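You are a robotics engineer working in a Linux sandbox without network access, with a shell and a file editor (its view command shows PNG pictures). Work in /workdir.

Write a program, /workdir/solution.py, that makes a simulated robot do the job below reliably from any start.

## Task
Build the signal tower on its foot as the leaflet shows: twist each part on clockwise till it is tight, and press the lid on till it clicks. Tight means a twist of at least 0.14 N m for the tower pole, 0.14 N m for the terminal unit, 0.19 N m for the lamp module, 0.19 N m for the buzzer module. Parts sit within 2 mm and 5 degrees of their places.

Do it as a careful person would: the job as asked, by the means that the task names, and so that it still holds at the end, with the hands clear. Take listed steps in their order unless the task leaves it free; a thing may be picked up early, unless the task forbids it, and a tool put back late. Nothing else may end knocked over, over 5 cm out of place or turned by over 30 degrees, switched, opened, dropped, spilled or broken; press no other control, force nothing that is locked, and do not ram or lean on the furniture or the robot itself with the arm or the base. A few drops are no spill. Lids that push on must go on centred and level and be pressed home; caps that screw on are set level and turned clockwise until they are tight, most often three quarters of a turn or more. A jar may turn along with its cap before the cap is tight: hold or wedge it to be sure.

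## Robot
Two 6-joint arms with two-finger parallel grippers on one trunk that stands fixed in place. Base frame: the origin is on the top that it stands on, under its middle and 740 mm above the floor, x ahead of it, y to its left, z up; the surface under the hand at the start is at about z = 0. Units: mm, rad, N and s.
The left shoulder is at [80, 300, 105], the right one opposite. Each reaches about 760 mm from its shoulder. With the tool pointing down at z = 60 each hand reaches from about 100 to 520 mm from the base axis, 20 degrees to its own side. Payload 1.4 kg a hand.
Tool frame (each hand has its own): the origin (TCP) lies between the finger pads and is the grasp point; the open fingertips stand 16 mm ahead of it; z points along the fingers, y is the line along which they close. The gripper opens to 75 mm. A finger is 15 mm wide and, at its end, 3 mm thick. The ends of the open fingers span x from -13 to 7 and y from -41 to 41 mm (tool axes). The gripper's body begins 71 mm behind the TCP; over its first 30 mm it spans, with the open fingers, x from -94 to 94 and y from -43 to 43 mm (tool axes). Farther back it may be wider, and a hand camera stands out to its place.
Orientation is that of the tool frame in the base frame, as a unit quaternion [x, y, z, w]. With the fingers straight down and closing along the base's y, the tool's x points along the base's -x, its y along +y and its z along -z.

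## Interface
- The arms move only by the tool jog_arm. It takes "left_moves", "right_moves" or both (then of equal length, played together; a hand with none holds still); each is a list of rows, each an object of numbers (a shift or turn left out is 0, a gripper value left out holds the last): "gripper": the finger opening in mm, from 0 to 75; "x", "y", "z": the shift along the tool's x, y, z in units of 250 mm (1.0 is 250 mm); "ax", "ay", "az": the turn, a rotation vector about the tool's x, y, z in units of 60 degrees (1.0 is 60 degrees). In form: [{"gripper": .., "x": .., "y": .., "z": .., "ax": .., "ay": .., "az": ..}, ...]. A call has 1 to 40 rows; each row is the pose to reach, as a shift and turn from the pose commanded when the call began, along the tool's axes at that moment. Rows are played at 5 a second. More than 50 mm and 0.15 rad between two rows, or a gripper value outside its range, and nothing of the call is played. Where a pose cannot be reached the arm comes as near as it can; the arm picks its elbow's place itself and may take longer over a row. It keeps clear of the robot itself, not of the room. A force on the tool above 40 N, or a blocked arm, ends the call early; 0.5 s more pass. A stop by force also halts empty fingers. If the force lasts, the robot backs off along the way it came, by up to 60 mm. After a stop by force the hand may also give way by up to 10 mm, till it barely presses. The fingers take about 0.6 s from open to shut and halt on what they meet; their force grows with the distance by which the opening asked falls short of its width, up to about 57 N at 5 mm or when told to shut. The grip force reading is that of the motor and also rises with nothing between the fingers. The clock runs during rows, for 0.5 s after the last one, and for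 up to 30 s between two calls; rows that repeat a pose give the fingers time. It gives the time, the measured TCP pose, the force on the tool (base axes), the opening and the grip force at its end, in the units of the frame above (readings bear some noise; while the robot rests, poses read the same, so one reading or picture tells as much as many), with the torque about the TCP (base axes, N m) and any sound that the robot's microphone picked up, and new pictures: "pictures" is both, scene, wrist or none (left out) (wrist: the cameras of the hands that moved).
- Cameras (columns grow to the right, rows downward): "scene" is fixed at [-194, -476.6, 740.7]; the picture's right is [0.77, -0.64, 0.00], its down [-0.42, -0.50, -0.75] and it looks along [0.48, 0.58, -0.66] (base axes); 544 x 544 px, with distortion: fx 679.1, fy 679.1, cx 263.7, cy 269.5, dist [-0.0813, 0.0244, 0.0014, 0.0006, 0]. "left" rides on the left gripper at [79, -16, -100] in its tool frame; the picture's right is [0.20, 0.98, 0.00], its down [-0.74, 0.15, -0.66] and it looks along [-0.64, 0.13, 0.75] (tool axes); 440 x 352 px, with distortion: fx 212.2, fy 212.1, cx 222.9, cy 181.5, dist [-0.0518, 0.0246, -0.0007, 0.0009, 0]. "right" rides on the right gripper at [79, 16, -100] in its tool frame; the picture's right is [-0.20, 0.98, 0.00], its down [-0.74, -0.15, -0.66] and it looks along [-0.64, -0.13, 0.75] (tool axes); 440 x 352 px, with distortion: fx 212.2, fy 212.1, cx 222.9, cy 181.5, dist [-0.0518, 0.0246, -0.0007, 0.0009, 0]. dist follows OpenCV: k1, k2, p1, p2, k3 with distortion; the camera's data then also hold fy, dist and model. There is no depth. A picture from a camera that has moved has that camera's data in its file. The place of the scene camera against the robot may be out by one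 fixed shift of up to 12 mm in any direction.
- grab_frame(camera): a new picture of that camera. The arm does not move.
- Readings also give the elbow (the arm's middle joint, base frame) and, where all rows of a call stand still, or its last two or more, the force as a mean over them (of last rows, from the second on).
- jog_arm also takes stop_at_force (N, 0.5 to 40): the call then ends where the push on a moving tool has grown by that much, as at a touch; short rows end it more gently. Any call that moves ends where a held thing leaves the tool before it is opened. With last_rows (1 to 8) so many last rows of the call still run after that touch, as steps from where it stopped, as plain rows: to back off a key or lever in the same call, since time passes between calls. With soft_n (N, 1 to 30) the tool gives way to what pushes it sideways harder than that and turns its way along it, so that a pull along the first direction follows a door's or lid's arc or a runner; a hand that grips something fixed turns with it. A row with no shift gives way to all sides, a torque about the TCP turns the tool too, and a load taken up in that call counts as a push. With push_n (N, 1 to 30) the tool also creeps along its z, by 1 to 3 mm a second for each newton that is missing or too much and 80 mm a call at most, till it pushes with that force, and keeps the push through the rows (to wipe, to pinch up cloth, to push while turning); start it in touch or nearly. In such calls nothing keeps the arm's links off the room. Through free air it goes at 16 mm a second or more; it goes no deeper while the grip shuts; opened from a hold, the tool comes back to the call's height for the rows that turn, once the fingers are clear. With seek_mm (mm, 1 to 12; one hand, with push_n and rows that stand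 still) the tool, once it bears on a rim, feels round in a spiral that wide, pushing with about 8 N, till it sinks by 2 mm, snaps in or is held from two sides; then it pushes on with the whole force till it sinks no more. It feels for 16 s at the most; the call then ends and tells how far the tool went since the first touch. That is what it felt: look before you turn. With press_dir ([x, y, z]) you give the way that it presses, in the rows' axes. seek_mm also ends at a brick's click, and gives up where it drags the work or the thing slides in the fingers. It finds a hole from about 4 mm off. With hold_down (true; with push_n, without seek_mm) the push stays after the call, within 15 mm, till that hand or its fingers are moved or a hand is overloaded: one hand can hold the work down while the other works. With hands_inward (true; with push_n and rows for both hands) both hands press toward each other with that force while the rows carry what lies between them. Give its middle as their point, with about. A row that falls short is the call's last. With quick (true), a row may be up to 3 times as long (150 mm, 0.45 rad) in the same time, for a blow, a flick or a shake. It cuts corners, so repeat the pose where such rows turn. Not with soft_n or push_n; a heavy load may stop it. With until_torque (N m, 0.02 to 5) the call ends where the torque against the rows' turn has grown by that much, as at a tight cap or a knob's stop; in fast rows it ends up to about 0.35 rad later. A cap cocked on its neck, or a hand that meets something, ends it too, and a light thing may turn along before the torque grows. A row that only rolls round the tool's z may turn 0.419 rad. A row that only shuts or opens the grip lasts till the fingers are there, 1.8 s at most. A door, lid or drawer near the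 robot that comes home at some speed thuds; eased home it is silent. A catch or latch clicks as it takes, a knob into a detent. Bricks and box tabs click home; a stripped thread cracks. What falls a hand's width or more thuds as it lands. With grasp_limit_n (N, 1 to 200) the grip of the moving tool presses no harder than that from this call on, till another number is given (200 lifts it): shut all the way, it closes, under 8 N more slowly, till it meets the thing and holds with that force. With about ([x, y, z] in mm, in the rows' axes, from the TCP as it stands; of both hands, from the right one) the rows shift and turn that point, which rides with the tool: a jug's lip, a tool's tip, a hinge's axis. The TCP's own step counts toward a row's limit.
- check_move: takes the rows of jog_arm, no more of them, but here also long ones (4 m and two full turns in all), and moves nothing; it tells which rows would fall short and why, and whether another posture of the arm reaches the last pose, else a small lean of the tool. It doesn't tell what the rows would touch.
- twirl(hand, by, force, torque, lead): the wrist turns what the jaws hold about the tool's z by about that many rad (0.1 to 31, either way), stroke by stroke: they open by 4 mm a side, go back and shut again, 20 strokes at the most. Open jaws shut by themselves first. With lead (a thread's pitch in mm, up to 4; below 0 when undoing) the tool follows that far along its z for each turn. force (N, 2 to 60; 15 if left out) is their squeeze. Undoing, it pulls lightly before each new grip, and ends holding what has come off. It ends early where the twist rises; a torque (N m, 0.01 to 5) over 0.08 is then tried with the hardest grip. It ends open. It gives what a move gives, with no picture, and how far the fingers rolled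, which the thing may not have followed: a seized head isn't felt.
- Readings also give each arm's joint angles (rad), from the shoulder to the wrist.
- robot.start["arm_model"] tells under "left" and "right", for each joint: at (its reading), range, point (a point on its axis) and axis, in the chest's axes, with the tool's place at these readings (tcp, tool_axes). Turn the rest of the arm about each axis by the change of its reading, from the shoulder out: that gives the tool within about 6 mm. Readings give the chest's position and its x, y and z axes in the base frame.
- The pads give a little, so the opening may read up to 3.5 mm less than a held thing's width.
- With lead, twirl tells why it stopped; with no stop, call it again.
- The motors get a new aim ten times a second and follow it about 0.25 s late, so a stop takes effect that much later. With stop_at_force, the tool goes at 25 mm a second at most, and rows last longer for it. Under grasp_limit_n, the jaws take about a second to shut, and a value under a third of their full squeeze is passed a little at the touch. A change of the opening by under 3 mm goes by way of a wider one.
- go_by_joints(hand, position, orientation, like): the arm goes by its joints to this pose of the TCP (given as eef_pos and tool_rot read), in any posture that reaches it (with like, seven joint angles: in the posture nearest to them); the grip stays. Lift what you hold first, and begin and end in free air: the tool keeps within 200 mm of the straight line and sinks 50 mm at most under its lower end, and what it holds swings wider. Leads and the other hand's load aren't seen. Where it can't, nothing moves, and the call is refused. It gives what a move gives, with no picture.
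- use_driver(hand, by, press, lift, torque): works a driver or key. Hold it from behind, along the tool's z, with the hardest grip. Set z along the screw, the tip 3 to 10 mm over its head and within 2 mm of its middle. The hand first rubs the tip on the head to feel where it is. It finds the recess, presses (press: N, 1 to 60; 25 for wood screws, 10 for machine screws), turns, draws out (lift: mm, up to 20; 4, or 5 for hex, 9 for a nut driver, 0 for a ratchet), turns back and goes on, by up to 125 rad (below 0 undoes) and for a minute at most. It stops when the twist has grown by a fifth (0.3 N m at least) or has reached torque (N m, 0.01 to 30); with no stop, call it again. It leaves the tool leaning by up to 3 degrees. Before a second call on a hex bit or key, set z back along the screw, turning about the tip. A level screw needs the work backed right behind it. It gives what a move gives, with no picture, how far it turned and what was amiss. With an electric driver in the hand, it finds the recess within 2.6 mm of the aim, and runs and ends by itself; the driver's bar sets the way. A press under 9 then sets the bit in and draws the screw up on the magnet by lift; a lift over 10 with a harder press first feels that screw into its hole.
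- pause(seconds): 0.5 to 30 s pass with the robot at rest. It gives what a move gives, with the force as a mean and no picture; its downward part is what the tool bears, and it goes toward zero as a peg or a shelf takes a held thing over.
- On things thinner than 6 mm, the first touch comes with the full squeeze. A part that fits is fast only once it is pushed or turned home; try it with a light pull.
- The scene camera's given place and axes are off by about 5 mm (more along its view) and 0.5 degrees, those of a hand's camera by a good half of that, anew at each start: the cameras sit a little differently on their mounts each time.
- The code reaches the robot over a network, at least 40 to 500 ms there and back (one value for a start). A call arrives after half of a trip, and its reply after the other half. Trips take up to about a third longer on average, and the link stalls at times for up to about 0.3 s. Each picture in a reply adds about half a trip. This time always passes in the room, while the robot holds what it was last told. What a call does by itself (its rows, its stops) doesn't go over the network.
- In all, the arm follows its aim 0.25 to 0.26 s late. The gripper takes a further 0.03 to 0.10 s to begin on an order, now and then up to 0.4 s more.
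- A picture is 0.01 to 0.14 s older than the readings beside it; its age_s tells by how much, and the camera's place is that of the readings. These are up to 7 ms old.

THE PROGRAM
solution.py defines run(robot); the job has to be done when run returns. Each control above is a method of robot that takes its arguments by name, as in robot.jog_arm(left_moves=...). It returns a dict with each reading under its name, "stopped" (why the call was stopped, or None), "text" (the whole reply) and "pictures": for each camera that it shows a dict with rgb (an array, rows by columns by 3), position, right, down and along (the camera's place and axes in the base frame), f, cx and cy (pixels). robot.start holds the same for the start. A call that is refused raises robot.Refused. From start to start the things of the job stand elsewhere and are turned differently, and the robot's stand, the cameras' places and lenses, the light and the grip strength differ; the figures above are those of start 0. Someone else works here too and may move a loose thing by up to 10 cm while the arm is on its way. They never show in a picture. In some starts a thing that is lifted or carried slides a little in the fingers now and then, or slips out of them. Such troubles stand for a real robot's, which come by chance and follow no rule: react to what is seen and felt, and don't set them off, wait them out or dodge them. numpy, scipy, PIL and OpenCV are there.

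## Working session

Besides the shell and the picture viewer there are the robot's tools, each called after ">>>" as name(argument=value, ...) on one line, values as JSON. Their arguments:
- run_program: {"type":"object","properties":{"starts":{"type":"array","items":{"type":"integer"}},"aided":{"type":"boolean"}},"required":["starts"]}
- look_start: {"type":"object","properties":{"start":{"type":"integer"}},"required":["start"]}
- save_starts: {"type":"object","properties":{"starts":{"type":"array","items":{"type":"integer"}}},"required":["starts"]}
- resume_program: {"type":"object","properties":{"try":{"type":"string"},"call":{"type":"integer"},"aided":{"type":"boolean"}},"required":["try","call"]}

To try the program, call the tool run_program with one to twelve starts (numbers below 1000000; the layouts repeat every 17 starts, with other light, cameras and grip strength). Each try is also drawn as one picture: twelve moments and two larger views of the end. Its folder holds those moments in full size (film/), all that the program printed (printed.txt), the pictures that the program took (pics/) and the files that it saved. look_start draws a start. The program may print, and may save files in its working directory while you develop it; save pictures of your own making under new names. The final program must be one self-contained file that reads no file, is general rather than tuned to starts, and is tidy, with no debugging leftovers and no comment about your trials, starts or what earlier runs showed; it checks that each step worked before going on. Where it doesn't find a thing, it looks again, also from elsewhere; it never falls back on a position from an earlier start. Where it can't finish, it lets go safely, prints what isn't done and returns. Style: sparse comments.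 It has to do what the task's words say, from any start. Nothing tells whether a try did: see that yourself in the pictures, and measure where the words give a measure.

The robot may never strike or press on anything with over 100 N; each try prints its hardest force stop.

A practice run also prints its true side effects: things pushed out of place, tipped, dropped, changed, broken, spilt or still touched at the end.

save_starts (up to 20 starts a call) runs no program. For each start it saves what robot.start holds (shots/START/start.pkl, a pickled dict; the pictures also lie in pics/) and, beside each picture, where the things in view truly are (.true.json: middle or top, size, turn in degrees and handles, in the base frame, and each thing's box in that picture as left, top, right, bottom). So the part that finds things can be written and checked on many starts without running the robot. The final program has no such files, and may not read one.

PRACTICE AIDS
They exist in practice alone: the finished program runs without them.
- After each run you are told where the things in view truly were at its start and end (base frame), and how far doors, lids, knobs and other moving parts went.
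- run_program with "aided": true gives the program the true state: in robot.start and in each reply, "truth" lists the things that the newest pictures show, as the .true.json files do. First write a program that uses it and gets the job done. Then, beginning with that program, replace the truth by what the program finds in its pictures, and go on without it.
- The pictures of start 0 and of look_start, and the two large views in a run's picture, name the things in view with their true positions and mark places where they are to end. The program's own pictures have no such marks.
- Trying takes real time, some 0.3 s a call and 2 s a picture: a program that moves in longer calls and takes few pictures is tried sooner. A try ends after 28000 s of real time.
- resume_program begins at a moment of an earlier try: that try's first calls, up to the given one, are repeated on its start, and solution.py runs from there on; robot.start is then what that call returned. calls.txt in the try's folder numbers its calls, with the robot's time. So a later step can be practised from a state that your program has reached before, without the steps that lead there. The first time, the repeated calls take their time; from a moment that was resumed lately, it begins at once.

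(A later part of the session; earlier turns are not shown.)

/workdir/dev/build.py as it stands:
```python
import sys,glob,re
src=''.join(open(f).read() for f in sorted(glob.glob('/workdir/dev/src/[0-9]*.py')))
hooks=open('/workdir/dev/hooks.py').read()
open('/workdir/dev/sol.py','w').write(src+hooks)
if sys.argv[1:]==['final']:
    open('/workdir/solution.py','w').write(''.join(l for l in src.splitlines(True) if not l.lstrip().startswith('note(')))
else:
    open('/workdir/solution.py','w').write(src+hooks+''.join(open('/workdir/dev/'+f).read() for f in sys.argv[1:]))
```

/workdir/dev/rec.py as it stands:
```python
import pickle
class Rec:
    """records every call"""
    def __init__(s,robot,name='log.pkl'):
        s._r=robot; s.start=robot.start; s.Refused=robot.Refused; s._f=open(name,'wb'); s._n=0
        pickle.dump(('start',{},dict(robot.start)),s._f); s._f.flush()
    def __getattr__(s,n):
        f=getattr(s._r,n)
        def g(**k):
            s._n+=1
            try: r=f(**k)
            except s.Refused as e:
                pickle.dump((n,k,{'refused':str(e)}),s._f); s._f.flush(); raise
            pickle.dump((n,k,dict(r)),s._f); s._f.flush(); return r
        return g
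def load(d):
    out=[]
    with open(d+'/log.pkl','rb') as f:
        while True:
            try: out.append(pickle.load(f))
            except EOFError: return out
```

```bash
cd /workdir; head -c 29000 dev/src/4_job.py
```

```text
# ---- The job ----

# In the leaflet's order: height of the seat, way down and turn until home, torque asked for, the height on
# the part that is gripped, this far beyond the TCP, and the height at which a fallen part is gripped.
Part = namedtuple('Part', 'seat travel twist torque hold deep low')
PARTS = {
    'pole': Part(14.4, 4.5, 6 * np.pi, .14, 36, 0, 11),
    'terminal unit': Part(64.4, 4.5, 6 * np.pi, .14, 23, 0, 24),
    'green lamp': Part(100.6, 2, np.pi / 2, .19, 22, 0, 15),
    'amber lamp': Part(136.7, 2, np.pi / 2, .19, 22, 0, 15),
    'red lamp': Part(172.8, 2, np.pi / 2, .19, 22, 0, 15),
    'buzzer': Part(208.9, 2, np.pi / 2, .19, 22, 0, 15),
    'lid': Part(245.2, 1.3, 0, 0, 4.5, 15, 4.5),
}
# Postures as reach, swing, height, heading and tilt.
DRAWN_BACK = (160, 0, 150, 0, 0)
REST = (150, -.4, 150, -.4, .15)
SURVEY = [(150, .2, 150, -.45, 0), (150, .3, 150, .45, 0), (170, .9, 150, 1.45, 0), (280, .9, 150, 1.7, 0), (300, .8, 140, .8, .3),
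          (280, .8, 150, -.2, 0), (250, .5, 190, .6, .55), (200, .5, 190, 1.5, .45)]
SEARCH_POINTS = [(x, y, 0) for x in (330, 140) for y in (0, 180, -180)] + [(x, y, 0) for y in (400, -400) for x in (350, 130)]
TILTS = np.arange(-.56, 1.2, .14)
ABOVE, HOVER, PRESS = 55, 42, 6
# Where a part is tried on its seat, along and across the line of sight.
NUDGES = [(0, 0), (0, 0), (2.5, 0), (-2.5, 0), (5, 0), (-5, 0), (0, 2), (0, -2), (7.5, 0), (-7.5, 0)]
ATTEMPTS = 10

Hold = namedtuple('Hold', 'cost arm grip spin last', defaults=[None])


def cheapest(holds):
    return min(holds, key=lambda hold: hold.cost)


def grip_on(name, tilt, tipped=0.):
    """A part in tool axes, as held by a hand that is tilted forward; a fallen part is tipped forward."""
    part = PARTS[name]
    hold, deep = part.hold, part.deep
    if tipped:
        fallen = resting(name, (0, 0), rot(1, tipped) @ UP)
        hold, deep = part.low, max(deep, 23 - (fallen.origin + part.low * fallen.axis)[2])
    axis = -np.array([np.sin(tilt + tipped), 0, np.cos(tilt + tipped)])
    return Thing(SHAPES[name], [-3 + .7 * deep * np.sin(tilt), 0, deep] - hold * axis, axis)


def width(name):
    return 2 * Thing(SHAPES[name], UP).radius


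def opening(name):
    return width(name) + 22


class Builder:
    def __init__(self, robot):
        self.failures = (Mishap, robot.Refused)
        self.arms = [Arm(robot, side) for side in ('left', 'right')]
        self.arms[0].other, self.arms[1].other = self.arms[::-1]
        self.table = Table(self.arms)
        self.known, self.random = None, self.table.random
        self.last_seen = {}
        self.seated = False

    def survey(self):
        for arm in self.arms:
            arm.move([arm.posture(*DRAWN_BACK)])
        pictures = []
        for arm in self.arms:
            for view in SURVEY:
                arm.move([arm.posture(*view)], 1)
                pictures.append(arm.look())
            arm.move([arm.posture(*DRAWN_BACK), arm.posture(*REST)], 1)
        self.table.learn(pictures)
        self.known = self.table.known
        note('known', {n: t.origin[:2].round().tolist() for n, t in self.known.items()})

    def go(self, arm, goal, fingers=None):
        arm.move(self.table.route(arm, goal, max(arm.gap, fingers or 0)), fingers=fingers)

    def rest(self, arm):
        if norm(arm.q - arm.posture(*REST)) > .1:
            self.go(arm, arm.posture(*REST))

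    def travel(self, arm, goal, fingers=None):
        self.rest(arm.other)
        self.arm = arm
        self.go(arm, goal, fingers)

    # Finding things

    def views(self, point, distance, but):
        """Two pictures of a place, from different sides."""
        arm = min(self.arms, key=lambda a: norm(a.base - point) - 100 * (a is self.arm))
        q = arm.posture(*self.random.uniform([140, -1.5, 90, -2, -.2], [430, 1.6, 300, 2.4, .7], (4000, 5)).T)
        q = q[self.table.room(arm, q, 75) > ROOMY]
        eye, axes = arm.camera(q)
        ray = unit(point - eye)
        cost = 25 * norm(ray - unit(axes @ [0, -.35, 1])) ** 2 + ray[:, 2] + abs(norm(point - eye) - distance) / 150
        cost += 2 * self.table.hidden(point + 20 * UP, eye, but)
        pictures = []
        for _ in range(2):
            self.travel(arm, q[cost.argmin()], 75)
            pictures.append(arm.look())
            cost += 2 * ramp(norm(ray - ray[cost.argmin()]), .8, .2)
        return pictures

    def find(self, name):
        """Looks around, first where the thing was last, and checks each find from close by."""
        pictures, lost = [], name in self.last_seen
        on_tower = [self.seat(name).shifted(PARTS[name].travel / 2 * UP)] if lost else []
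        self.known.update({name: seat for seat in on_tower})
        try:
            for point in self.last_seen.get(name, []) + SEARCH_POINTS:
                pictures += self.views(np.array(point), 280, name)
                poses = self.table.search(pictures, name, lost)[:1]
                if poses:
                    near = poses[0].middle
                    pictures += self.views(near, 170, name)
                    poses = [pose for pose in self.table.search(pictures, name, lost) if norm(pose.middle - near) < 40][:14]
                thing = self.table.identify(pictures, name, poses + on_tower)
                if thing:
                    break
                self.table.doubts += [(name, pose.middle) for pose in poses[:1]]
            else:
                self.table.doubts.clear()
                raise Mishap('it is nowhere to be seen')
        finally:
            self.known.pop(name, None)
        self.seated = lost and norm(thing.middle - on_tower[0].middle) < 1
        if not self.seated:
            self.known[name] = thing
            if look_up(self.table.heights, thing.middle) and self.table.plausible(thing) == 1:
                self.table.chart(pictures, [thing])

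    def lose(self, name, where):
        self.known.pop(name, None)
        near_tower = norm((where - self.seat(name).origin)[:2]) < 50
        self.last_seen[name] = [self.seat(name).origin] * int(near_tower) + [where * [1, 1, 0]]

    def give_up_place(self, name, why):
        place = self.known[name].middle
        self.table.doubts.append((name, place))
        self.lose(name, place)
        raise Mishap(why)

    # Planning

    def seat(self, name):
        return Thing(SHAPES[name], self.known['foot'].origin + PARTS[name].seat * UP)

    def best_pick(self, name, thing, arm, grip):
        spins = np.linspace(-np.pi, np.pi, 64, endpoint=False)
        q = arm.holding(grip, thing, spins[:, None], [0, 25, ABOVE])
        room = self.table.room(arm, q, opening(name), name).min(1)
        backward, roll, _ = arm.tool(q[:, 0])[1][:, 2].T
        cost = crowding(room) + .2 * (q[:, 0, 4:] ** 2).sum(1) + .5 * np.maximum(backward, 0) ** 2
        cost += 4 * self.table.hidden(thing.middle, arm.camera(q[:, -1])[0], name)
        cost[(room < 3) | (abs(roll) > .25)] = np.inf
        return Hold(cost.min(), arm, grip, spins[cost.argmin()])

    def best_arc(self, name, arm, grip):
        """The run of headings over which the hand can best turn a part on the tower."""
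        seat, twist = self.seat(name), PARTS[name].twist
        bearing = seat.origin - arm.base
        spins = np.arctan2(bearing[1], bearing[0]) + np.arange(-2.4, 2.4, .06)
        room = self.table.room(arm, arm.holding(grip, seat, spins[:, None], [0, HOVER]), opening(name), 'foot').min(1)
        options = [Hold(np.inf, arm, grip, 0)]
        for least in (25, 19, 14, 9, 5):
            runs, count = ndimage.label(room > least)
            for run in (spins[runs == i + 1] for i in range(count)):
                span = min(run[-1] - run[0], 1.3 * twist)
                if span >= min(.6, twist):
                    cost = crowding(least) + (.4 * twist + 1) / max(span, 1e-3) * (twist > 0) + 5 * max(np.arccos(-grip.axis[2]) - .8, 0)
                    options.append(Hold(cost, arm, grip, run.mean() + span / 2, run.mean() - span / 2))
        return cheapest(options)

    def shaken(self, holds, shake):
        return [hold._replace(cost=hold.cost + shake * self.random.random()) for hold in holds]

    def plan(self, name, shake):
        """How to pick an upright part up, and where to take it: to the tower or, for another grip, to a free spot."""
        ways = [(arm, grip_on(name, tilt)) for arm in self.arms for tilt in TILTS]
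        picks = self.shaken([self.best_pick(name, self.known[name], *way) for way in ways], shake)
        arcs = [self.best_arc(name, *way) for way in ways]
        pick_cost, arc_cost = (np.array([hold.cost for hold in holds]) for holds in (picks, arcs))
        i = (pick_cost + arc_cost).argmin()
        options = [(pick_cost[i] + arc_cost[i], picks[i], arcs[i], None)]
        if options[0][0] > pick_cost.min() + arc_cost.min() + 4:
            for point in self.table.free_spots(name):
                spot = resting(name, point)
                puts = [self.best_pick(name, spot, *way) for way in ways]
                put_cost = np.array([hold.cost for hold in puts])
                i = (pick_cost + put_cost).argmin()
                options.append((pick_cost[i] + put_cost[i] + (put_cost + arc_cost).min() + 3, picks[i], puts[i], spot))
        cost, pick, place, spot = min(options, key=lambda option: option[0])
        note('plan', name, round(cost, 1), pick.arm.side, np.round([np.arcsin(-pick.grip.axis[0]), pick.cost, pick.spin], 2), np.round([place.cost, place.spin, place.last or 0], 2), spot and spot.origin)
        if np.isinf(cost):
            self.give_up_place(name, 'no hand can take it to the tower')
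        return pick, place, spot

    def plan_rescue(self, name, shake):
        """How to pick a fallen part up so that its top stays free for the other hand."""
        thing, picks = self.known[name], []
        for tipped in {np.arccos(thing.axis[2]), wrap(-np.arccos(thing.axis[2]) - 1e-9)}:
            for tilt in TILTS:
                freedom = abs(wrap(tilt + tipped - .3))
                for arm in self.arms * int(freedom > 1.8):
                    pick = self.best_pick(name, thing, arm, grip_on(name, tilt, tipped))
                    picks.append(pick._replace(cost=pick.cost + 4 * ramp(freedom, 2.4, 1.8)))
        pick = cheapest(self.shaken(picks, shake))
        note('rescue', name, pick.arm.side, np.round([np.arctan2(-pick.grip.axis[0], -pick.grip.axis[2]), pick.cost, pick.spin], 2))
        if np.isinf(pick.cost):
            self.give_up_place(name, 'no hand can reach it')
        return pick

    def plan_meeting(self, name):
        """A posture in which the hand offers its part, with the other hand's grip and orientation for taking it."""
        giver, taker, options = self.arm, self.arm.other, []
        for tilt in (0, .3, .6):
            q = self.random.uniform(LOWER, UPPER, (100000, 6))
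            q = q[(abs(giver.tool(q)[0] - [270, 0, 260]) < [130, 220, 120]).all(1)]
            (p, R), grip = giver.tool(q), grip_on(name, tilt)
            facing = R @ frame_about(giver.held.axis).T @ rot(2, self.random.uniform(0, 2 * np.pi, len(q))) @ frame_about(grip.axis)
            p = p + R @ giver.held.origin - facing @ grip.origin
            taking = np.stack([taker.joints(p - back * facing[..., 2], facing) for back in (0, ABOVE)], 1)
            room = self.table.room(taker, taking, opening(name), alone=True).min(1)
            q, taking, facing, room = (values[room > 10] for values in (q, taking[:, 0], facing, room))
            room = np.minimum(room, self.table.room(giver, q, opening(name), load=giver.held, alone=True))
            (ours, sizes), (theirs, radii) = giver.balls(q, giver.gap), taker.balls(taking, opening(name))
            apart = (norm(ours[:, :, None] - theirs[:, None]) - sizes[:, None] - radii).min((1, 2))
            options += zip(crowding(room - 8) + crowding(apart), room, apart, q, [grip] * len(q), facing)
        _, room, apart, *meeting = min(options, key=lambda option: option[0], default=(0, 0, 0))
        note('meeting', len(options), round(room), round(apart))
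        if room < 10 or apart < 0:
            raise Mishap('the hands cannot meet')
        return meeting

    # Picking and carrying

    def locate(self, name, reach):
        """Measures a loose part from close by; it must be within half of this reach from its known place."""
        picture, thing, others = self.arm.look(), self.known[name], self.table.things(name)
        _, guess = picture.match(thing, reach, others=others, plane=UP, trust=.2)
        score, guess = picture.match(guess, 2, others=others)
        sighting = score > (.17 if name == 'pole' else .25) and picture.measure(guess, others, 1.5, .01 + .1 * norm(thing.axis[:2]))
        note('locate', name, round(float(score), 2), sighting and (sighting.fitted.middle - thing.middle).round(1), sighting and (sighting.fitted.axis - thing.axis).round(2), sighting and round(picture.marks(name, sighting.fitted), 1), truth(self, name))
        if not sighting:
            self.give_up_place(name, 'it is not where it was')
        found = self.known[name] = thing.headed(sighting.fitted.axis).shifted(sighting.fitted.middle - thing.middle)
        if norm(found.middle - thing.middle) > reach / 2 + 2 or norm(found.axis - thing.axis) > .2:
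            raise Mishap('it has been moved')

    def close_on(self, name, arm, force=FULL_GRIP):
        """Shuts the fingers, gently at first; tells whether the part is between them."""
        arm.grip(0, 12)
        if force > 15:
            arm.grip(0, force)
        return abs(arm.gap - width(name) + 1) < 4

    def pick(self, name, hold):
        arm, grip = hold.arm, hold.grip
        self.travel(arm, arm.holding(grip, self.known[name], hold.spin, ABOVE), opening(name))
        self.locate(name, 14)
        arm.move(arm.holding(grip, self.known[name], hold.spin, [ABOVE - 5, 30, 8]), .5)
        self.locate(name, 6)
        arm.reach(arm.holding(grip, self.known[name], hold.spin), 1)
        if not self.close_on(name, arm):
            self.give_up_place(name, 'the fingers missed it')
        self.take_up(name, arm, self.known.pop(name))
        p, R = arm.tool(arm.q)
        arm.move([arm.joints(p + lift * UP, R) for lift in (15, ABOVE)], .5)

    def take_up(self, name, arm, part):
        part = part.within(*arm.tool(arm.q))
        self.arm, arm.held = arm, part.shifted([0, -part.middle[1], 0])
        self.follow(name, arm.look())

    def follow(self, name, picture):
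        """Keeps track of how the part sits in the fingers."""
        expected = self.arm.held.out_of(*picture.tool)
        _, slid = picture.match(expected.shifted(-12 * expected.axis), 18, plane=picture.tool[1][:, 1])
        fits = [picture.measure(expected, (), 1, .012), picture.measure(slid, (), 1.5, .02)]
        slide = slid.origin - expected.origin
        doubt = .06 + .01 * max(norm(slide[:2]) + .5 * slide[2], 0)
        scores = [picture.score(fit.fitted) - bias if fit else 0 for fit, bias in zip(fits, (0, doubt))]
        part = max(scores) > .2 and fits[np.argmax(scores)].fitted
        note('follow', name, np.round(scores, 2), (slid.origin - expected.origin).round(1), part and (part.middle - expected.middle).round(1), part and np.degrees(part.axis - expected.axis).round(1), self.arm.gap)
        if not part:
            raise Mishap('it has slid in the fingers')
        self.arm.held = part.within(*picture.tool)

    def hand_over(self, name):
        """The other hand takes the part by its top."""
        giver, taker = self.arm, self.arm.other
        offer, grip, facing = self.plan_meeting(name)
        self.travel(giver, offer)
        self.follow(name, giver.look())
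        part = giver.held.out_of(*giver.tool(giver.q))
        facing = turn(np.cross(facing @ grip.axis, part.axis)) @ facing

        def taking(*backs):
            return [taker.joints(part.origin - facing @ (grip.origin + back * UP), facing) for back in backs]

        self.go(taker, *taking(ABOVE), opening(name))
        for backs in ((ABOVE, 40, 25), (10, 0)):
            picture = taker.look()
            score, guess = picture.match(part, 9, trust=.2)
            sighting = score > .3 and picture.measure(guess, (), 3, .02)
            note('offered', round(float(score), 2), sighting and (sighting.fitted.middle - part.middle).round(1), part.middle, truth(self, name), picture=picture, part=part)
            if sighting:
                part = part.shifted(sighting.fitted.middle - part.middle)
            taker.move(taking(*backs), .4)
        taker.reach(*taking(0), 1.5)
        if not self.close_on(name, taker):
            raise Mishap('the other hand missed it')
        giver.held, taker.held = None, grip
        self.release(name, giver)
        p, R = giver.tool(giver.q)
        giver.move([giver.joints(p - back * R[:, 2], R) for back in (20, 40, ABOVE)], .4)
        self.take_up(name, taker, part)

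    def put_down(self, name, spot, spin):
        arm = self.arm
        self.travel(arm, arm.holding(arm.held, spot, spin, ABOVE))
        # A light grip lets a part that hangs lower than thought slide up as it lands.
        arm.grip(0, 10)
        arm.reach(arm.holding(arm.held, spot, spin, 5), 1)
        arm.move([arm.holding(arm.held, spot, spin, -3)], .1)
        grip, arm.held, self.known[name] = arm.held, None, resting(name, spot.middle, spot.axis)
        self.release(name, arm)
        arm.move(arm.holding(grip, spot, spin, [20, ABOVE]), .5)

    def put_away(self, name):
        """Puts the held part on a free spot, whichever way up suits the grip."""
        held = self.arm.held
        quarters = round((np.arctan2(-held.axis[0], -held.axis[2]) - .15) / (np.pi / 2))
        axis = (rot(1, quarters * np.pi / 2) @ UP).round()
        for drop in (0, 8, 20):
            spots = [resting(name, point, axis).shifted(drop * UP) for point in self.table.free_spots(name)]
            for spot, hold in sorted(((spot, self.best_pick(name, spot, self.arm, held)) for spot in spots), key=lambda put: put[1].cost):
                if np.isfinite(hold.cost):
                    return self.put_down(name, spot, hold.spin)
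        raise Mishap('there is no place to put it down')

    def release(self, name, arm):
        arm.play([arm.q])
        arm.grip(opening(name))

    def fetch(self, name, shake):
        """Picks a part up with a grip that suits the tower; gives the arc for that grip, or None if it sits there already."""
        for _ in range(5):
            if name not in self.known and not self.seated:
                self.find(name)
            if self.seated:
                return None
            if self.known[name].axis[2] < .5:
                self.pick(name, self.plan_rescue(name, shake))
                self.hand_over(name)
                self.put_away(name)
                self.lose(name, self.known[name].middle)
                continue
            pick, place, spot = self.plan(name, shake)
            self.pick(name, pick)
            if not spot:
                return place
            self.put_down(name, spot, place.spin)
        raise Mishap('no grip suits the tower')

    # At the tower

    def sight_seat(self, name, picture, part, learn=False):
        """Where this picture shows the part's seat on the tower."""
        tower, others = self.known['foot'], [part] + self.table.things('foot')
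        score, guess = picture.match(tower, 6 if learn else 3, 5 * learn, others)
        sighting = score > .2 and picture.measure(tower, others, 3 if learn else 1, .006, guess)
        if not sighting:
            raise Mishap('the tower is not to be seen')
        if learn:
            self.table.sightings.append(('foot', sighting))
            self.table.calibrate([picture])
            self.known['foot'] = Thing(tower.shape, self.table.places['foot'])
        seen = sighting.seen.out_of(picture.eye, picture.axes)
        note('tower', round(float(score), 2), (seen.origin + PARTS[name].seat * seen.axis - self.seat(name).origin).round(1), np.degrees(seen.axis[:2]).round(1), self.known['foot'].origin.round(1))
        return Thing(SHAPES[name], seen.origin + PARTS[name].seat * seen.axis)

    def offset(self, name, learn=False):
        """Gives the seat, and the held part's offset from it and lean."""
        picture = self.arm.look()
        self.follow(name, picture)
        seat = self.sight_seat(name, picture, self.arm.held.out_of(*picture.tool), learn)
        if learn:
            self.follow(name, picture)
        part = self.arm.held.out_of(*picture.tool)
        note('offset', (part.origin - seat.origin).round(1), np.degrees(part.axis[:2]).round(1), truth(self, name))
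        return seat, part.origin - seat.origin, norm(part.axis[:2])

    def set_on(self, name, arc):
        arm, part = self.arm, PARTS[name]
        low = self.known['foot'].height - part.seat + 7
        self.travel(arm, arm.holding(arm.held, self.seat(name), arc.spin, HOVER))
        seat, _, _ = self.offset(name, True)
        arm.reach(arm.holding(arm.held, seat, arc.spin, low + 10), 2)
        seat, _, _ = self.offset(name, True)
        away = unit((seat.origin - arm.camera(arm.q)[0]) * [1, 1, 0])
        for nudge in np.array(NUDGES) @ [away, np.cross(UP, away)]:
            for _ in range(3):
                arm.reach(arm.holding(arm.held, seat.shifted(nudge), arc.spin, low))
                seat, offset, lean = self.offset(name)
                if norm((offset - nudge)[:2]) < 1.2 and lean < .02:
                    break
            arm.move(arm.holding(arm.held, seat.shifted(nudge), arc.spin, [part.travel + 2, part.travel - 3]), .1)
            seat, offset, lean = self.offset(name)
            if offset[2] < part.travel + 1.8 and norm((offset - nudge / 2)[:2]) < 3 + norm(nudge) / 2 and lean < .05:
                arm.held = arm.held.shifted(-nudge @ arm.tool(arm.q)[1])
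                return seat
        raise Mishap('it does not go on')

    def take_hold(self, name, seat, grip, arc, lift, force):
        """Lets go of the part on the tower and grips it anew at the start of the arc."""
        arm = self.arm
        self.release(name, arm)
        y = arm.tool(arm.q)[1][:, 1]
        middle = (arc.spin + arc.last) / 2
        spin = middle + wrap(np.arctan2(-y[0], y[1]) - middle)
        arm.move(arm.holding(grip, seat, np.linspace(spin, arc.spin, 12), lift), 1)
        arm.reach(arm.holding(grip, seat, arc.spin, lift), 1.4)
        arm.grip(0, force)
        if abs(arm.gap - width(name)) > 4:
            self.seated = False
            self.lose(name, seat.origin)
            raise Mishap('it is not on the tower')

    def twist(self, name, seat, grip, arc):
        """Turns a seated part clockwise, stroke by stroke, until it is tight."""
        arm, part = self.arm, PARTS[name]
        clutch, tight = 1600 / width(name), 2 * part.torque + .1
        arm.grip(0, clutch)
        turned, spin = 0, arc.spin
        while turned < part.twist + 8:
            if spin < arc.last + .12:
                self.take_hold(name, seat, grip, arc, part.travel * ramp(turned, part.twist, 0), clutch)
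                spin = arc.spin
            quick = turned < part.twist - .6
            stroke = part.twist - .4 - turned if quick and turned else .4
            spins = np.arange(spin, max(arc.last, spin - stroke), -.05)
            path = arm.holding(grip, seat, spins, part.travel * ramp(turned + spin - spins, part.twist, 0) - PRESS)
            firm = arm.move(path[1::2] if quick else path, .8 if quick else .3, until_torque=tight - .1)
            reached = spins[norm((path - arm.q) * [1, 0, 0, 1, 1, 1]).argmin()]
            note('stroke', firm, 'T', arm.torque, 'F', arm.reply[arm.side + '_force'], round(turned + spin - reached, 2), arm.gap, truth(self, name))
            if arm.torque > tight + .15:
                return reached
            if firm or arm.torque > tight - .15:
                for reached in reached - np.arange(.04, .25, .03):
                    arm.move([arm.holding(grip, seat, reached, -PRESS / 2)], .3)
                    note('  step', 'T', arm.torque, 'F', arm.reply[arm.side + '_force'], round(turned + spin - reached, 2), arm.gap, truth(self, name))
                    if arm.torque > tight:
                        return reached
            turned, spin = turned + max(spin - reached, .1), reached
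        self.seated, arm.held = False, grip
        arm.move([arm.holding(grip, seat, spin, HOVER)], .3)
        raise Mishap('it does not get tight')

    def press(self, name, seat, grip, arc):
        arm = self.arm
        for depth in range(6, 40, 5):
            if 'snap' in arm.heard or 'click' in arm.heard:
                break
            arm.move([arm.holding(grip, seat, arc.spin, -depth)], .1)
            note('press', depth, arm.heard, arm.reply[arm.side + '_force'], truth(self, name))
        else:
            raise Mishap('it does not click')
        return arc.spin

    def check_seated(self, name):
        picture = self.arm.look()
        seat = self.sight_seat(name, picture, self.seat(name))
        score, guess = picture.match(seat, 5)
        sighting = score > .2 and picture.measure(seat, (), 2, .01, guess)
        note('on tower', name, round(float(score), 2), sighting and (sighting.fitted.origin - seat.origin).round(1), truth(self, name))
        if not sighting or (sighting.fitted.origin - seat.origin)[2] > 3.5:
            raise Mishap('it does not sit right on the tower')

    def mount(self, name, shake):
        part, arc = PARTS[name], self.fetch(name, shake)
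        if self.seated:
            arc = cheapest(self.shaken([self.best_arc(name, arm, grip_on(name, tilt)) for arm in self.arms for tilt in TILTS], shake))
            self.travel(arc.arm, arc.arm.holding(arc.grip, self.seat(name), arc.spin, HOVER), opening(name))
            seat, grip = self.sight_seat(name, self.arm.look(), self.seat(name), True), None
        else:
            self.arm.heard = ''
            seat = self.set_on(name, arc)
            grip, self.arm.held, self.seated = self.arm.held, None, True
        if not grip or norm(grip.middle - arc.grip.middle) > 4.5 or norm(grip.axis - arc.grip.axis) > .1:
            grip = arc.grip
            self.take_hold(name, seat, grip, arc, part.travel, 15)
        spin = (self.twist if part.twist else self.press)(name, seat, grip, arc)
        self.release(name, self.arm)
        self.check_seated(name)
        self.arm.move(self.arm.holding(grip, seat, spin, [15, HOVER]), .5)
        rings = [(r, low + part.seat, high + part.seat, look) for r, low, high, look in SHAPES[name]]
        self.known['foot'] = Thing(self.known['foot'].shape[:-1] + rings, self.known['foot'].origin)
        self.seated = False

    # Getting over mishaps

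    def back_off(self, arm):
        p, R = arm.tool(arm.q)
        ways = unit(np.array([UP, UP - R[:, 2], -R[:, 2], UP - 2 * R[:, 2]]))
        q = arm.joints(p + np.array([.5, 1])[:, None, None] * HOVER * ways, np.tile(R, (2, 4, 1, 1))).clip(LOWER + .05, UPPER - .05)
        room = np.minimum(*self.table.clearance(arm, np.r_[q[1], [arm.q]], arm.gap, None, arm.held, arm.other.q))
        room[:4] -= 10 * norm(ways - ways[1]) * (R[2, 2] < -.3) + 50 * norm(ways - ways[2]) * bool(arm.other.held)
        if room[:4].max() > min(room[4], 10):
            arm.move(q[:, room[:4].argmax()], .4)

    def get_clear(self, name):
        """Lets go of a part that stands, backs off, and puts a carried part down."""
        for arm in sorted(self.arms, key=lambda a: bool(a.held)):
            if arm.held:
                arm.grip(0)
            if arm.held and arm.gap < 6:
                arm.held = None
                self.lose(name, arm.tool(arm.q)[0])
            if norm(arm.q - arm.posture(*REST)) > .1:
                if not arm.held:
                    self.release(name, arm)
                self.back_off(arm)
            if arm.held:
                self.arm = arm
                self.put_away(name)

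    def insist(self, name, step, attempts=ATTEMPTS):
        """Repeats a step, with more and more chance in its plans, till it works; tells whether it did."""
        for attempt in range(attempts):
            try:
                if attempt and name in PARTS:
                    self.get_clear(name)
                step(min(attempt, 3))
                return True
            except self.failures as mishap:
                print(f'{name}: {mishap}')
        return False

    def build(self):
        """Gives the parts that are not on the tower in the end."""
        left = list(PARTS)
        self.survey()
        for name in CUES:
            if name not in self.known:
                self.insist(name, lambda _: self.find(name), 1)
        while 'foot' in self.known and left and self.insist(left[0], lambda shake: self.mount(left[0], shake)):
            left.pop(0)
        if left:
            self.insist(left[0], lambda _: self.get_clear(left[0]), 
```

```bash
cd /workdir; tail -c 700 dev/src/4_job.py; echo ------; cat dev/hooks.py; echo -----; cat dev/jq.py; python3 dev/build.py final; python3 -m pyflakes solution.py 2>&1 | head; grep -n "note(\|truth" solution.py; ls
```

```text
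t on the tower in the end."""
        left = list(PARTS)
        self.survey()
        for name in CUES:
            if name not in self.known:
                self.insist(name, lambda _: self.find(name), 1)
        while 'foot' in self.known and left and self.insist(left[0], lambda shake: self.mount(left[0], shake)):
            left.pop(0)
        if left:
            self.insist(left[0], lambda _: self.get_clear(left[0]), 3)
        for arm in (self.arm, self.arm.other):
            self.insist(arm.side + ' arm', lambda _: self.rest(arm), 3)
        return left


def run(robot):
    left = Builder(robot).build()
    print('Not done: ' + ', '.join(left) if left else 'The tower is built.')
------


# ---- development hooks ----
import sys, time, pickle, traceback
sys.path.insert(0, '/workdir/dev')
from rec import Rec
np.set_printoptions(suppress=True, linewidth=220, precision=2)
_out, _robot = sys.stdout, None
def note(*a, picture=None, **k):
    if picture and _robot: _dump(a[0], _robot._b, _robot._b._name, picture, **k)
    print(f'[{_robot._n if _robot else 0}]', *a, file=_out, flush=True)
def truth(b, name):
    T = b.arm.reply.get('truth') or []
    key = {'pole': 'tower pole', 'lid': 'tower lid', 'buzzer': 'buzzer module'}.get(name, 'lamp module' if 'lamp' in name else name)
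    T = [t for t in T if t['name'] == key]
    if not T: return ''
    t = min(T, key=lambda t: norm(t['centre'] - b.arm.tool(b.arm.q)[0]))
    return f"| true {t['centre']} yaw {t['yaw']} tilt {t['tilt']}"
_run = run
def run(robot):
    global _out, _robot, print
    _out, _robot = open('notes.txt', 'w'), Rec(robot)
    import builtins
    def print(*a, **k):
        builtins.print(*a, **k)
        if 'file' not in k: builtins.print('>>>', *a, file=_out, flush=True)
    _run(_robot)
import copy, os
def _dump(kind, b, name, picture, **k):
    if _robot is None: return
    a = copy.copy(picture.arm); a.robot = a.reply = a.held = a.other = None
    p = copy.copy(picture); p.arm = a.__dict__; p.image = None
    T = lambda t: t and (t.shape, t.origin, t.axis)
    with open('fits.pkl', 'ab') as f:
        pickle.dump((kind, _robot._n, name, p.__dict__, {n: T(t) for n, t in k.items()}, {n: T(t) for n, t in b.known.items()}, truth(b, name), b.arm.reply.get('truth')), f)
_follow = Builder.follow
def _f(self, name, picture, *a, **k):
    before = self.arm.held.out_of(*picture.tool)
    try: return _follow(self, name, picture, *a, **k)
    finally: _dump('follow', self, name, picture, before=before, after=self.arm.held and self.arm.held.out_of(*picture.tool))
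Builder.follow = _f
_look = Arm.look
def _l(self):
    p = _look(self)
    if getattr(_robot, '_b', None) and _robot._b.known: _dump('look', _robot._b, _robot._b._name, p)
    return p
Arm.look = _l
_mount = Builder.mount
def _m(self, name, *a, **k):
    self._name = name
    if _robot: _robot._b = self
    return _mount(self, name, *a, **k)
Builder.mount = _m
-----
import sys,glob; sys.path.insert(0,'/workdir/dev')
from sol import *; from rec import load
np.set_printoptions(suppress=True,precision=0,linewidth=200)
L=load(glob.glob('/workdir/runs/'+sys.argv[1])[0]); a,b=int(sys.argv[2]),int(sys.argv[3])
class F: start=L[0][2]
arms={s:Arm(F,s) for s in ('left','right')}; cmd={}; q0=None
for i in range(1,b+1):
    n,k,r=L[i]
    if 'refused' in r: continue
    s='left' if 'left_moves' in k or k.get('hand')=='left' else 'right'; A=arms[s]
    if n.startswith('go'): cmd[s]=(np.array(k['position']),Rotation.from_quat(k['orientation']).as_matrix())
    else:
        row=k[s+'_moves'][-1]; p,R=cmd[s]; cmd[s]=(p+R@[row[c]*250 for c in 'xyz'],R@turn(np.radians(60)*np.array([row[c] for c in ('ax','ay','az')])))
    A.read(r)
    if i>=a:
        aim=inverse(cmd[s][0]-A.base,cmd[s][1])
        if q0 is None: q0=A.q; print(s,np.array2string(q0,precision=2))
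        print(i,len(k.get(s+'_moves',[])),'aim',(aim-q0)*1e3,'q',(A.q-q0)*1e3,'lag',(aim-A.q)*1e3,np.array2string(np.array(r[s+'_eef_pos']),precision=1))
python3.13: No module named pyflakes
dev
pics
runs
shots
solution.py
start0
```

>>> run_program(starts=[100,101])

```text
start 100: the program ran to its end; ended at 773 s after 438 calls; force stops 0; side effects: none; picture: runs/041_start100/film.png
truly, at the start (base frame, mm): tower pole middle [225.0, -207.0, 30.0], turned 63.0 degrees; terminal unit middle [391.0, -9.0, 21.0], turned -109.0 degrees; lamp module middle [288.0, -70.0, 21.0], turned -156.0 degrees; lamp module middle [335.0, 154.0, 21.0], turned 4.0 degrees; lamp module middle [145.0, 91.0, 21.0], turned 12.0 degrees; buzzer module middle [156.0, -10.0, 21.0], turned -73.0 degrees; tower lid middle [338.0, 231.0, 8.0], turned -1.0 degrees; small maze ring middle [456.0, -411.0, 9.0], turned -30.0 degrees; ring binder middle [530.0, 520.0, 159.0], turned -90.0 degrees; clear cover middle [295.0, -530.0, 22.0], turned -70.0 degrees; cover rest middle [295.0, -530.0, 6.0], turned -90.0 degrees; brass nut middle [445.0, -550.0, 8.0], turned -90.0 degrees; leaflet middle [576.0, 35.0, 133.0], turned -92.0 degrees
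truly, at the end (base frame, mm): tower pole middle [300.0, 20.0, 44.0], turned -129.0 degrees; terminal unit middle [300.0, 20.0, 85.0], turned -34.0 degrees; lamp module middle [300.0, 20.0, 122.0], turned 179.0 degrees; lamp module middle [300.0, 20.0, 158.0], turned -32.0 degrees; lamp module middle [300.0, 20.0, 194.0], turned -45.0 degrees; buzzer module middle [300.0, 20.0, 230.0], turned -136.0 degrees; tower lid middle [300.0, 20.0, 254.0], turned -38.0 degrees; clear cover middle [295.0, -530.0, 22.0], turned -70.0 degrees; cover rest middle [295.0, -530.0, 6.0], turned -90.0 degrees; small maze ring middle [456.0, -411.0, 9.0], turned -30.0 degrees; brass nut middle [445.0, -550.0, 8.0], turned -90.0 degrees; ring binder middle [530.0, 520.0, 159.0], turned -90.0 degrees
The tower is built.

start 101: the program ran to its end; ended at 754 s after 399 calls; force stops 0; side effects: none; picture: runs/041_start101/film.png
truly, at the start (base frame, mm): tower pole middle [309.0, 271.0, 30.0], turned -173.0 degrees; terminal unit middle [404.0, 271.0, 21.0], turned 64.0 degrees; lamp module middle [208.0, -62.0, 21.0], turned 54.0 degrees; lamp module middle [169.0, 83.0, 21.0], turned -54.0 degrees; lamp module middle [265.0, -182.0, 21.0], turned -160.0 degrees; buzzer module middle [382.0, 13.0, 21.0], turned -17.0 degrees; tower lid middle [306.0, -26.0, 8.0], turned -171.0 degrees; small maze ring middle [456.0, -311.0, 9.0], turned -30.0 degrees; leaflet middle [578.0, 209.0, 133.0], turned -91.0 degrees; brass nut middle [445.0, -450.0, 8.0], turned -90.0 degrees; clear cover middle [295.0, -430.0, 22.0], turned -70.0 degrees; cover rest middle [295.0, -430.0, 6.0], turned -90.0 degrees; ring binder middle [530.0, 620.0, 159.0], turned -90.0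 degrees; leaflet middle [591.0, -680.0, 133.0], turned -90.0 degrees
truly, at the end (base frame, mm): tower pole middle [300.0, 120.0, 44.0], turned -90.0 degrees; terminal unit middle [300.0, 120.0, 85.0], turned 108.0 degrees; lamp module middle [300.0, 120.0, 122.0], turned 26.0 degrees; lamp module middle [300.0, 120.0, 158.0], turned -99.0 degrees; lamp module middle [300.0, 120.0, 194.0], turned -164.0 degrees; buzzer module middle [300.0, 120.0, 230.0], turned -100.0 degrees; tower lid middle [300.0, 120.0, 254.0], turned -159.0 degrees; clear cover middle [295.0, -430.0, 22.0], turned -70.0 degrees; cover rest middle [295.0, -430.0, 6.0], turned -90.0 degrees; brass nut middle [445.0, -450.0, 8.0], turned -90.0 degrees; small maze ring middle [456.0, -311.0, 9.0], turned -30.0 degrees; leaflet middle [578.0, 209.0, 133.0], turned -91.0 degrees; ring binder middle [530.0, 620.0, 159.0], turned -90.0 degrees
The tower is built.
```

View /workdir/runs/041_start101/film.png

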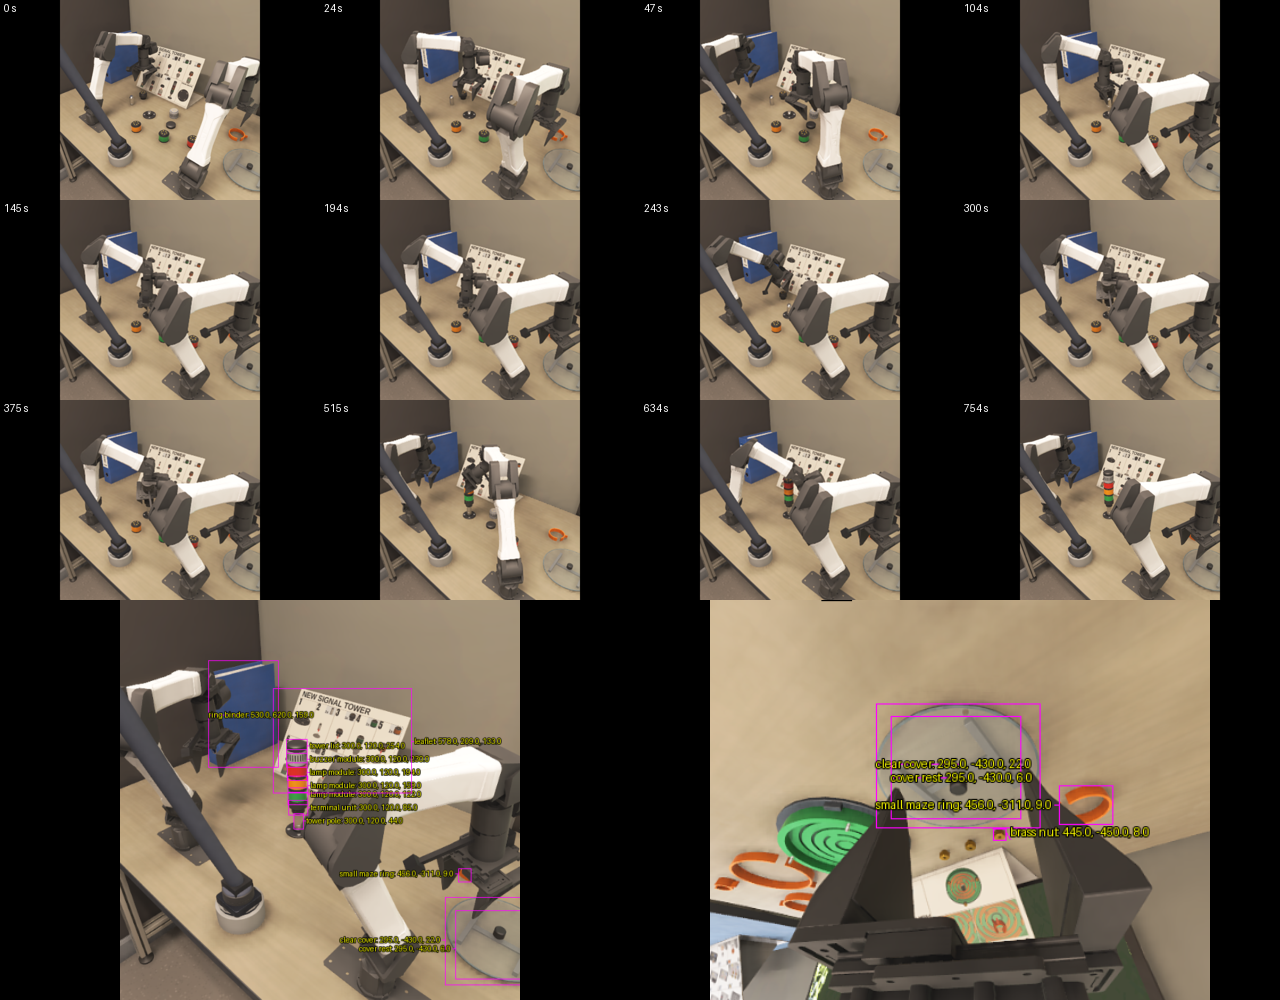

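```bash
cd /workdir; cp solution.py dev/final_v1.py; python3 dev/jq.py 040_start2 425 470
```

```text
left [-1.   -0.12  2.59 -0.18  0.02  0.01]
425 2 aim [ 15.   8. -17.  33.   8. -28.] q [0. 0. 0. 0. 0. 0.] lag [ 15.   8. -17.  33.   8. -28.] [240.8  14.4  20.7]
426 3 aim [ 15.   8. -17.  33.   8. -28.] q [ 1. -0. -0. -0.  1.  1.] lag [ 14.   8. -16.  33.   7. -29.] [241.   14.3  20.9]
427 3 aim [ 15.   8. -17.  33.   8. -28.] q [-0.  0. -2.  4.  1. -0.] lag [ 15.   7. -14.  29.   7. -27.] [240.7  14.2  20.9]
428 1 aim [ 15.   8. -17.  33.   8. -28.] q [-0.  1. -3.  4.  1. -1.] lag [ 15.   7. -14.  29.   7. -27.] [240.7  14.1  20.9]
429 4 aim [   8. -149. -168.  299.   10.    7.] q [  -3. -148. -141.  255.    1.   11.] lag [ 11.  -1. -27.  44.   9.  -4.] [242.3  10.9  81.5]
430 19 aim [  390.  -170. -1100.  1287.    47.    21.] q [  369.  -199. -1067.  1252.    37.    41.] lag [ 21.  29. -33.  35.   9. -20.] [296.  119.3 309.7]
431 1 aim [  390.  -170. -1100.  1287.    47.    21.] q [  369.  -199. -1067.  1256.    38.    40.] lag [ 20.  30. -34.  31.   8. -19.] [295.1 119.8 309. ]
432 3 aim [ 382. -230. -962. 1195.   12.   24.] q [ 370. -233. -967. 1203.   36.   42.] lag [ 12.   3.   5.  -8. -25. -18.] [294.1 121.3 290.3]
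433 2 aim [ 386. -217. -988. 1217.    0.   17.] q [ 367. -233. -968. 1201.   17.   34.] lag [ 19.  16. -20.  16. -17. -17.] [295.7 122.7 290.7]
434 2 aim [ 390. -204. -991. 1222.   32.   17.] q [ 369. -233. -968. 1201.   24.   36.] lag [ 21.  29. -23.  22.   9. -19.] [295.4 122.3 290.6]
435 2 aim [ 390. -191. -995. 1228.   32.   16.] q [ 367. -214. -970. 1203.   23.   34.] lag [ 23.  23. -25.  25.  10. -19.] [297.7 120.1 286. ]
436 2 aim [ 390. -229. -997. 1231.   32.   16.] q [ 371. -238. -968. 1201.   28.   37.] lag [ 19.   9. -29.  30.   4. -21.] [294.5 122.9 292.1]
437 2 aim [  390.  -211. -1000.  1234.    13.    13.] q [ 370. -236. -970. 1204.   25.   34.] lag [ 20.  24. -30.  31. -12. -21.] [294.6 123.  292. ]
438 2 aim [  390.  -196. -1002.  1234.    11.    13.] q [ 373. -225. -969. 1206.   23.   33.] lag [ 17.  29. -33.  28. -12. -20.] [296.4 123.  288. ]
439 1 aim [  390.  -196. -1002.  1234.    11.    13.] q [ 373. -225. -969. 1206.   23.   33.] lag [ 17.  29. -33.  28. -12. -20.] [296.4 123.  288. ]
440 2 aim [ 383. -241. -913. 1162.   35.   41.] q [ 366. -247. -912. 1170.   24.   37.] lag [17.  6. -1. -9. 12.  3.] [294.5 121.8 278.4]
441 2 aim [ 392. -225. -938. 1184.   35.   25.] q [ 373. -249. -910. 1165.   29.   39.] lag [ 19.  23. -28.  19.   7. -14.] [295.8 122.6 279.1]
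442 2 aim [ 392. -208. -948. 1191.   14.   21.] q [ 372. -242. -910. 1164.   24.   37.] lag [ 19.  34. -39.  27. -10. -16.] [297.1 122.2 277.3]
443 2 aim [ 392. -200. -958. 1199.   14.   19.] q [ 370. -232. -919. 1165.   24.   37.] lag [ 21.  32. -39.  34. -10. -18.] [298.6 120.4 277.7]
444 2 aim [ 392. -200. -958. 1202.   14.   16.] q [ 366. -226. -928. 1173.   17.   31.] lag [ 25.  26. -31.  29.  -2. -14.] [298.6 120.1 278. ]
445 2 aim [ 392. -239. -914. 1202.   34.   43.] q [ 369. -247. -913. 1177.   21.   35.] lag [23.  8. -1. 25. 13.  8.] [294.3 123.6 277.9]
446 2 aim [ 392. -224. -938. 1163.   37.   43.] q [ 372. -245. -911. 1169.   31.   41.] lag [ 20.  22. -27.  -6.   6.   2.] [295.4 122.2 277.8]
447 1 aim [ 392. -224. -938. 1163.   37.   43.] q [ 373. -246. -909. 1164.   33.   43.] lag [ 19.  23. -29.  -1.   4.  -0.] [295.9 121.7 278.2]
448 2 aim [ 383. -216. -943. 1188.   16.   21.] q [ 370. -243. -910. 1164.   31.   41.] lag [ 13.  28. -33.  25. -16. -20.] [296.  120.8 277.8]
449 2 aim [ 388. -202. -956. 1199.   12.   14.] q [ 369. -228. -926. 1171.   20.   33.] lag [ 20.  26. -30.  28.  -8. -19.] [298.6 120.4 278.4]
450 2 aim [ 391. -201. -956. 1204.   36.   12.] q [ 373. -230. -924. 1170.   27.   34.] lag [ 18.  29. -32.  34.  10. -22.] [298.6 120.7 278.4]
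451 2 aim [ 391. -199. -958. 1204.   36.   10.] q [ 371. -225. -929. 1178.   26.   29.] lag [ 20.  26. -28.  26.  10. -19.] [297.8 120.5 277.7]
452 2 aim [ 391. -239. -917. 1166.   36.   40.] q [ 372. -245. -922. 1171.   28.   36.] lag [19.  6.  4. -5.  8.  4.] [295.9 122.1 281.6]
453 2 aim [ 391. -224. -941. 1187.   17.   22.] q [ 373. -244. -922. 1171.   25.   33.] lag [ 19.  20. -20.  16.  -8. -11.] [296.3 122.5 281.4]
454 2 aim [ 391. -210. -945. 1192.   36.   21.] q [ 375. -238. -922. 1171.   36.   37.] lag [ 17.  29. -23.  21.  -0. -16.] [296.5 121.  279.7]
455 1 aim [ 391. -210. -945. 1192.   36.   21.] q [ 372. -237. -924. 1173.   32.   33.] lag [ 19.  28. -21.  19.   5. -13.] [296.4 120.9 279.8]
456 2 aim [ 381. -217. -925. 1187.   14.   21.] q [ 368. -239. -922. 1171.   26.   35.] lag [ 13.  22.  -4.  16. -12. -14.] [296.3 120.8 279.7]
457 2 aim [ 387. -208. -927. 1191.   14.   17.] q [ 368. -236. -923. 1173.   24.   35.] lag [ 18.  28.  -4.  17. -11. -17.] [296.5 121.  279.3]
458 2 aim [ 390. -201. -927. 1193.   14.   14.] q [ 370. -231. -922. 1172.   22.   30.] lag [ 19.  31.  -5.  21.  -9. -16.] [297.8 121.  277.7]
459 2 aim [ 390. -200. -928. 1196.   35.   14.] q [ 370. -227. -923. 1174.   26.   30.] lag [ 19.  27.  -6.  22.   8. -16.] [297.8 120.2 276.4]
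460 2 aim [ 390. -200. -928. 1197.   15.   14.] q [ 371. -226. -921. 1172.   25.   31.] lag [ 19.  26.  -7.  25. -10. -17.] [298.3 120.3 275.9]
461 2 aim [ 390. -240. -930. 1200.   15.   14.] q [ 373. -249. -921. 1172.   26.   31.] lag [ 17.   9.  -9.  28. -10. -17.] [295.4 122.9 282.2]
462 2 aim [ 390. -223. -932. 1203.   15.   14.] q [ 369. -247. -923. 1174.   22.   29.] lag [ 21.  24.  -9.  29.  -7. -15.] [295.2 122.5 281.9]
463 1 aim [ 390. -223. -932. 1203.   15.   14.] q [ 369. -247. -922. 1173.   22.   29.] lag [ 21.  24. -10.  30.  -7. -15.] [295.2 122.5 281.8]
464 7 aim [ 373. -267. -838. 1112.   23.   30.] q [ 360. -275. -845. 1108.   20.   34.] lag [14.  8.  7.  4.  4. -5.] [295.5 119.5 270.4]
465 1 aim [ 373. -267. -838. 1112.   23.   30.] q [ 359. -277. -842. 1105.   19.   34.] lag [14. 10.  4.  6.  5. -5.] [295.5 119.5 270.3]
466 2 aim [ 371. -218. -938. 1182.    6.   15.] q [ 359. -250. -901. 1145.   15.   32.] lag [ 13.  31. -37.  38. -10. -17.] [296.9 118.9 279. ]
467 2 aim [ 376. -202. -954. 1199.   26.    9.] q [ 363. -228. -923. 1167.   24.   32.] lag [ 13.  25. -31.  31.   2. -23.] [297.7 118.2 277.6]
468 2 aim [ 377. -242. -912. 1199.    7.    3.] q [ 367. -244. -916. 1168.   21.   27.] lag [ 11.   2.   4.  30. -14. -23.] [295.7 121.3 279.5]
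469 2 aim [ 359. -230. -936. 1199.    3.    2.] q [ 345. -244. -915. 1170.   11.   18.] lag [ 15.  13. -22.  29.  -7. -16.] [292.2 117.4 278.7]
470 2 aim [ 376. -219. -941. 1199.   26.   33.] q [ 350. -243. -916. 1171.   13.   34.] lag [ 25.  24. -25.  27.  13.  -0.] [293.3 119.  278.8]
```

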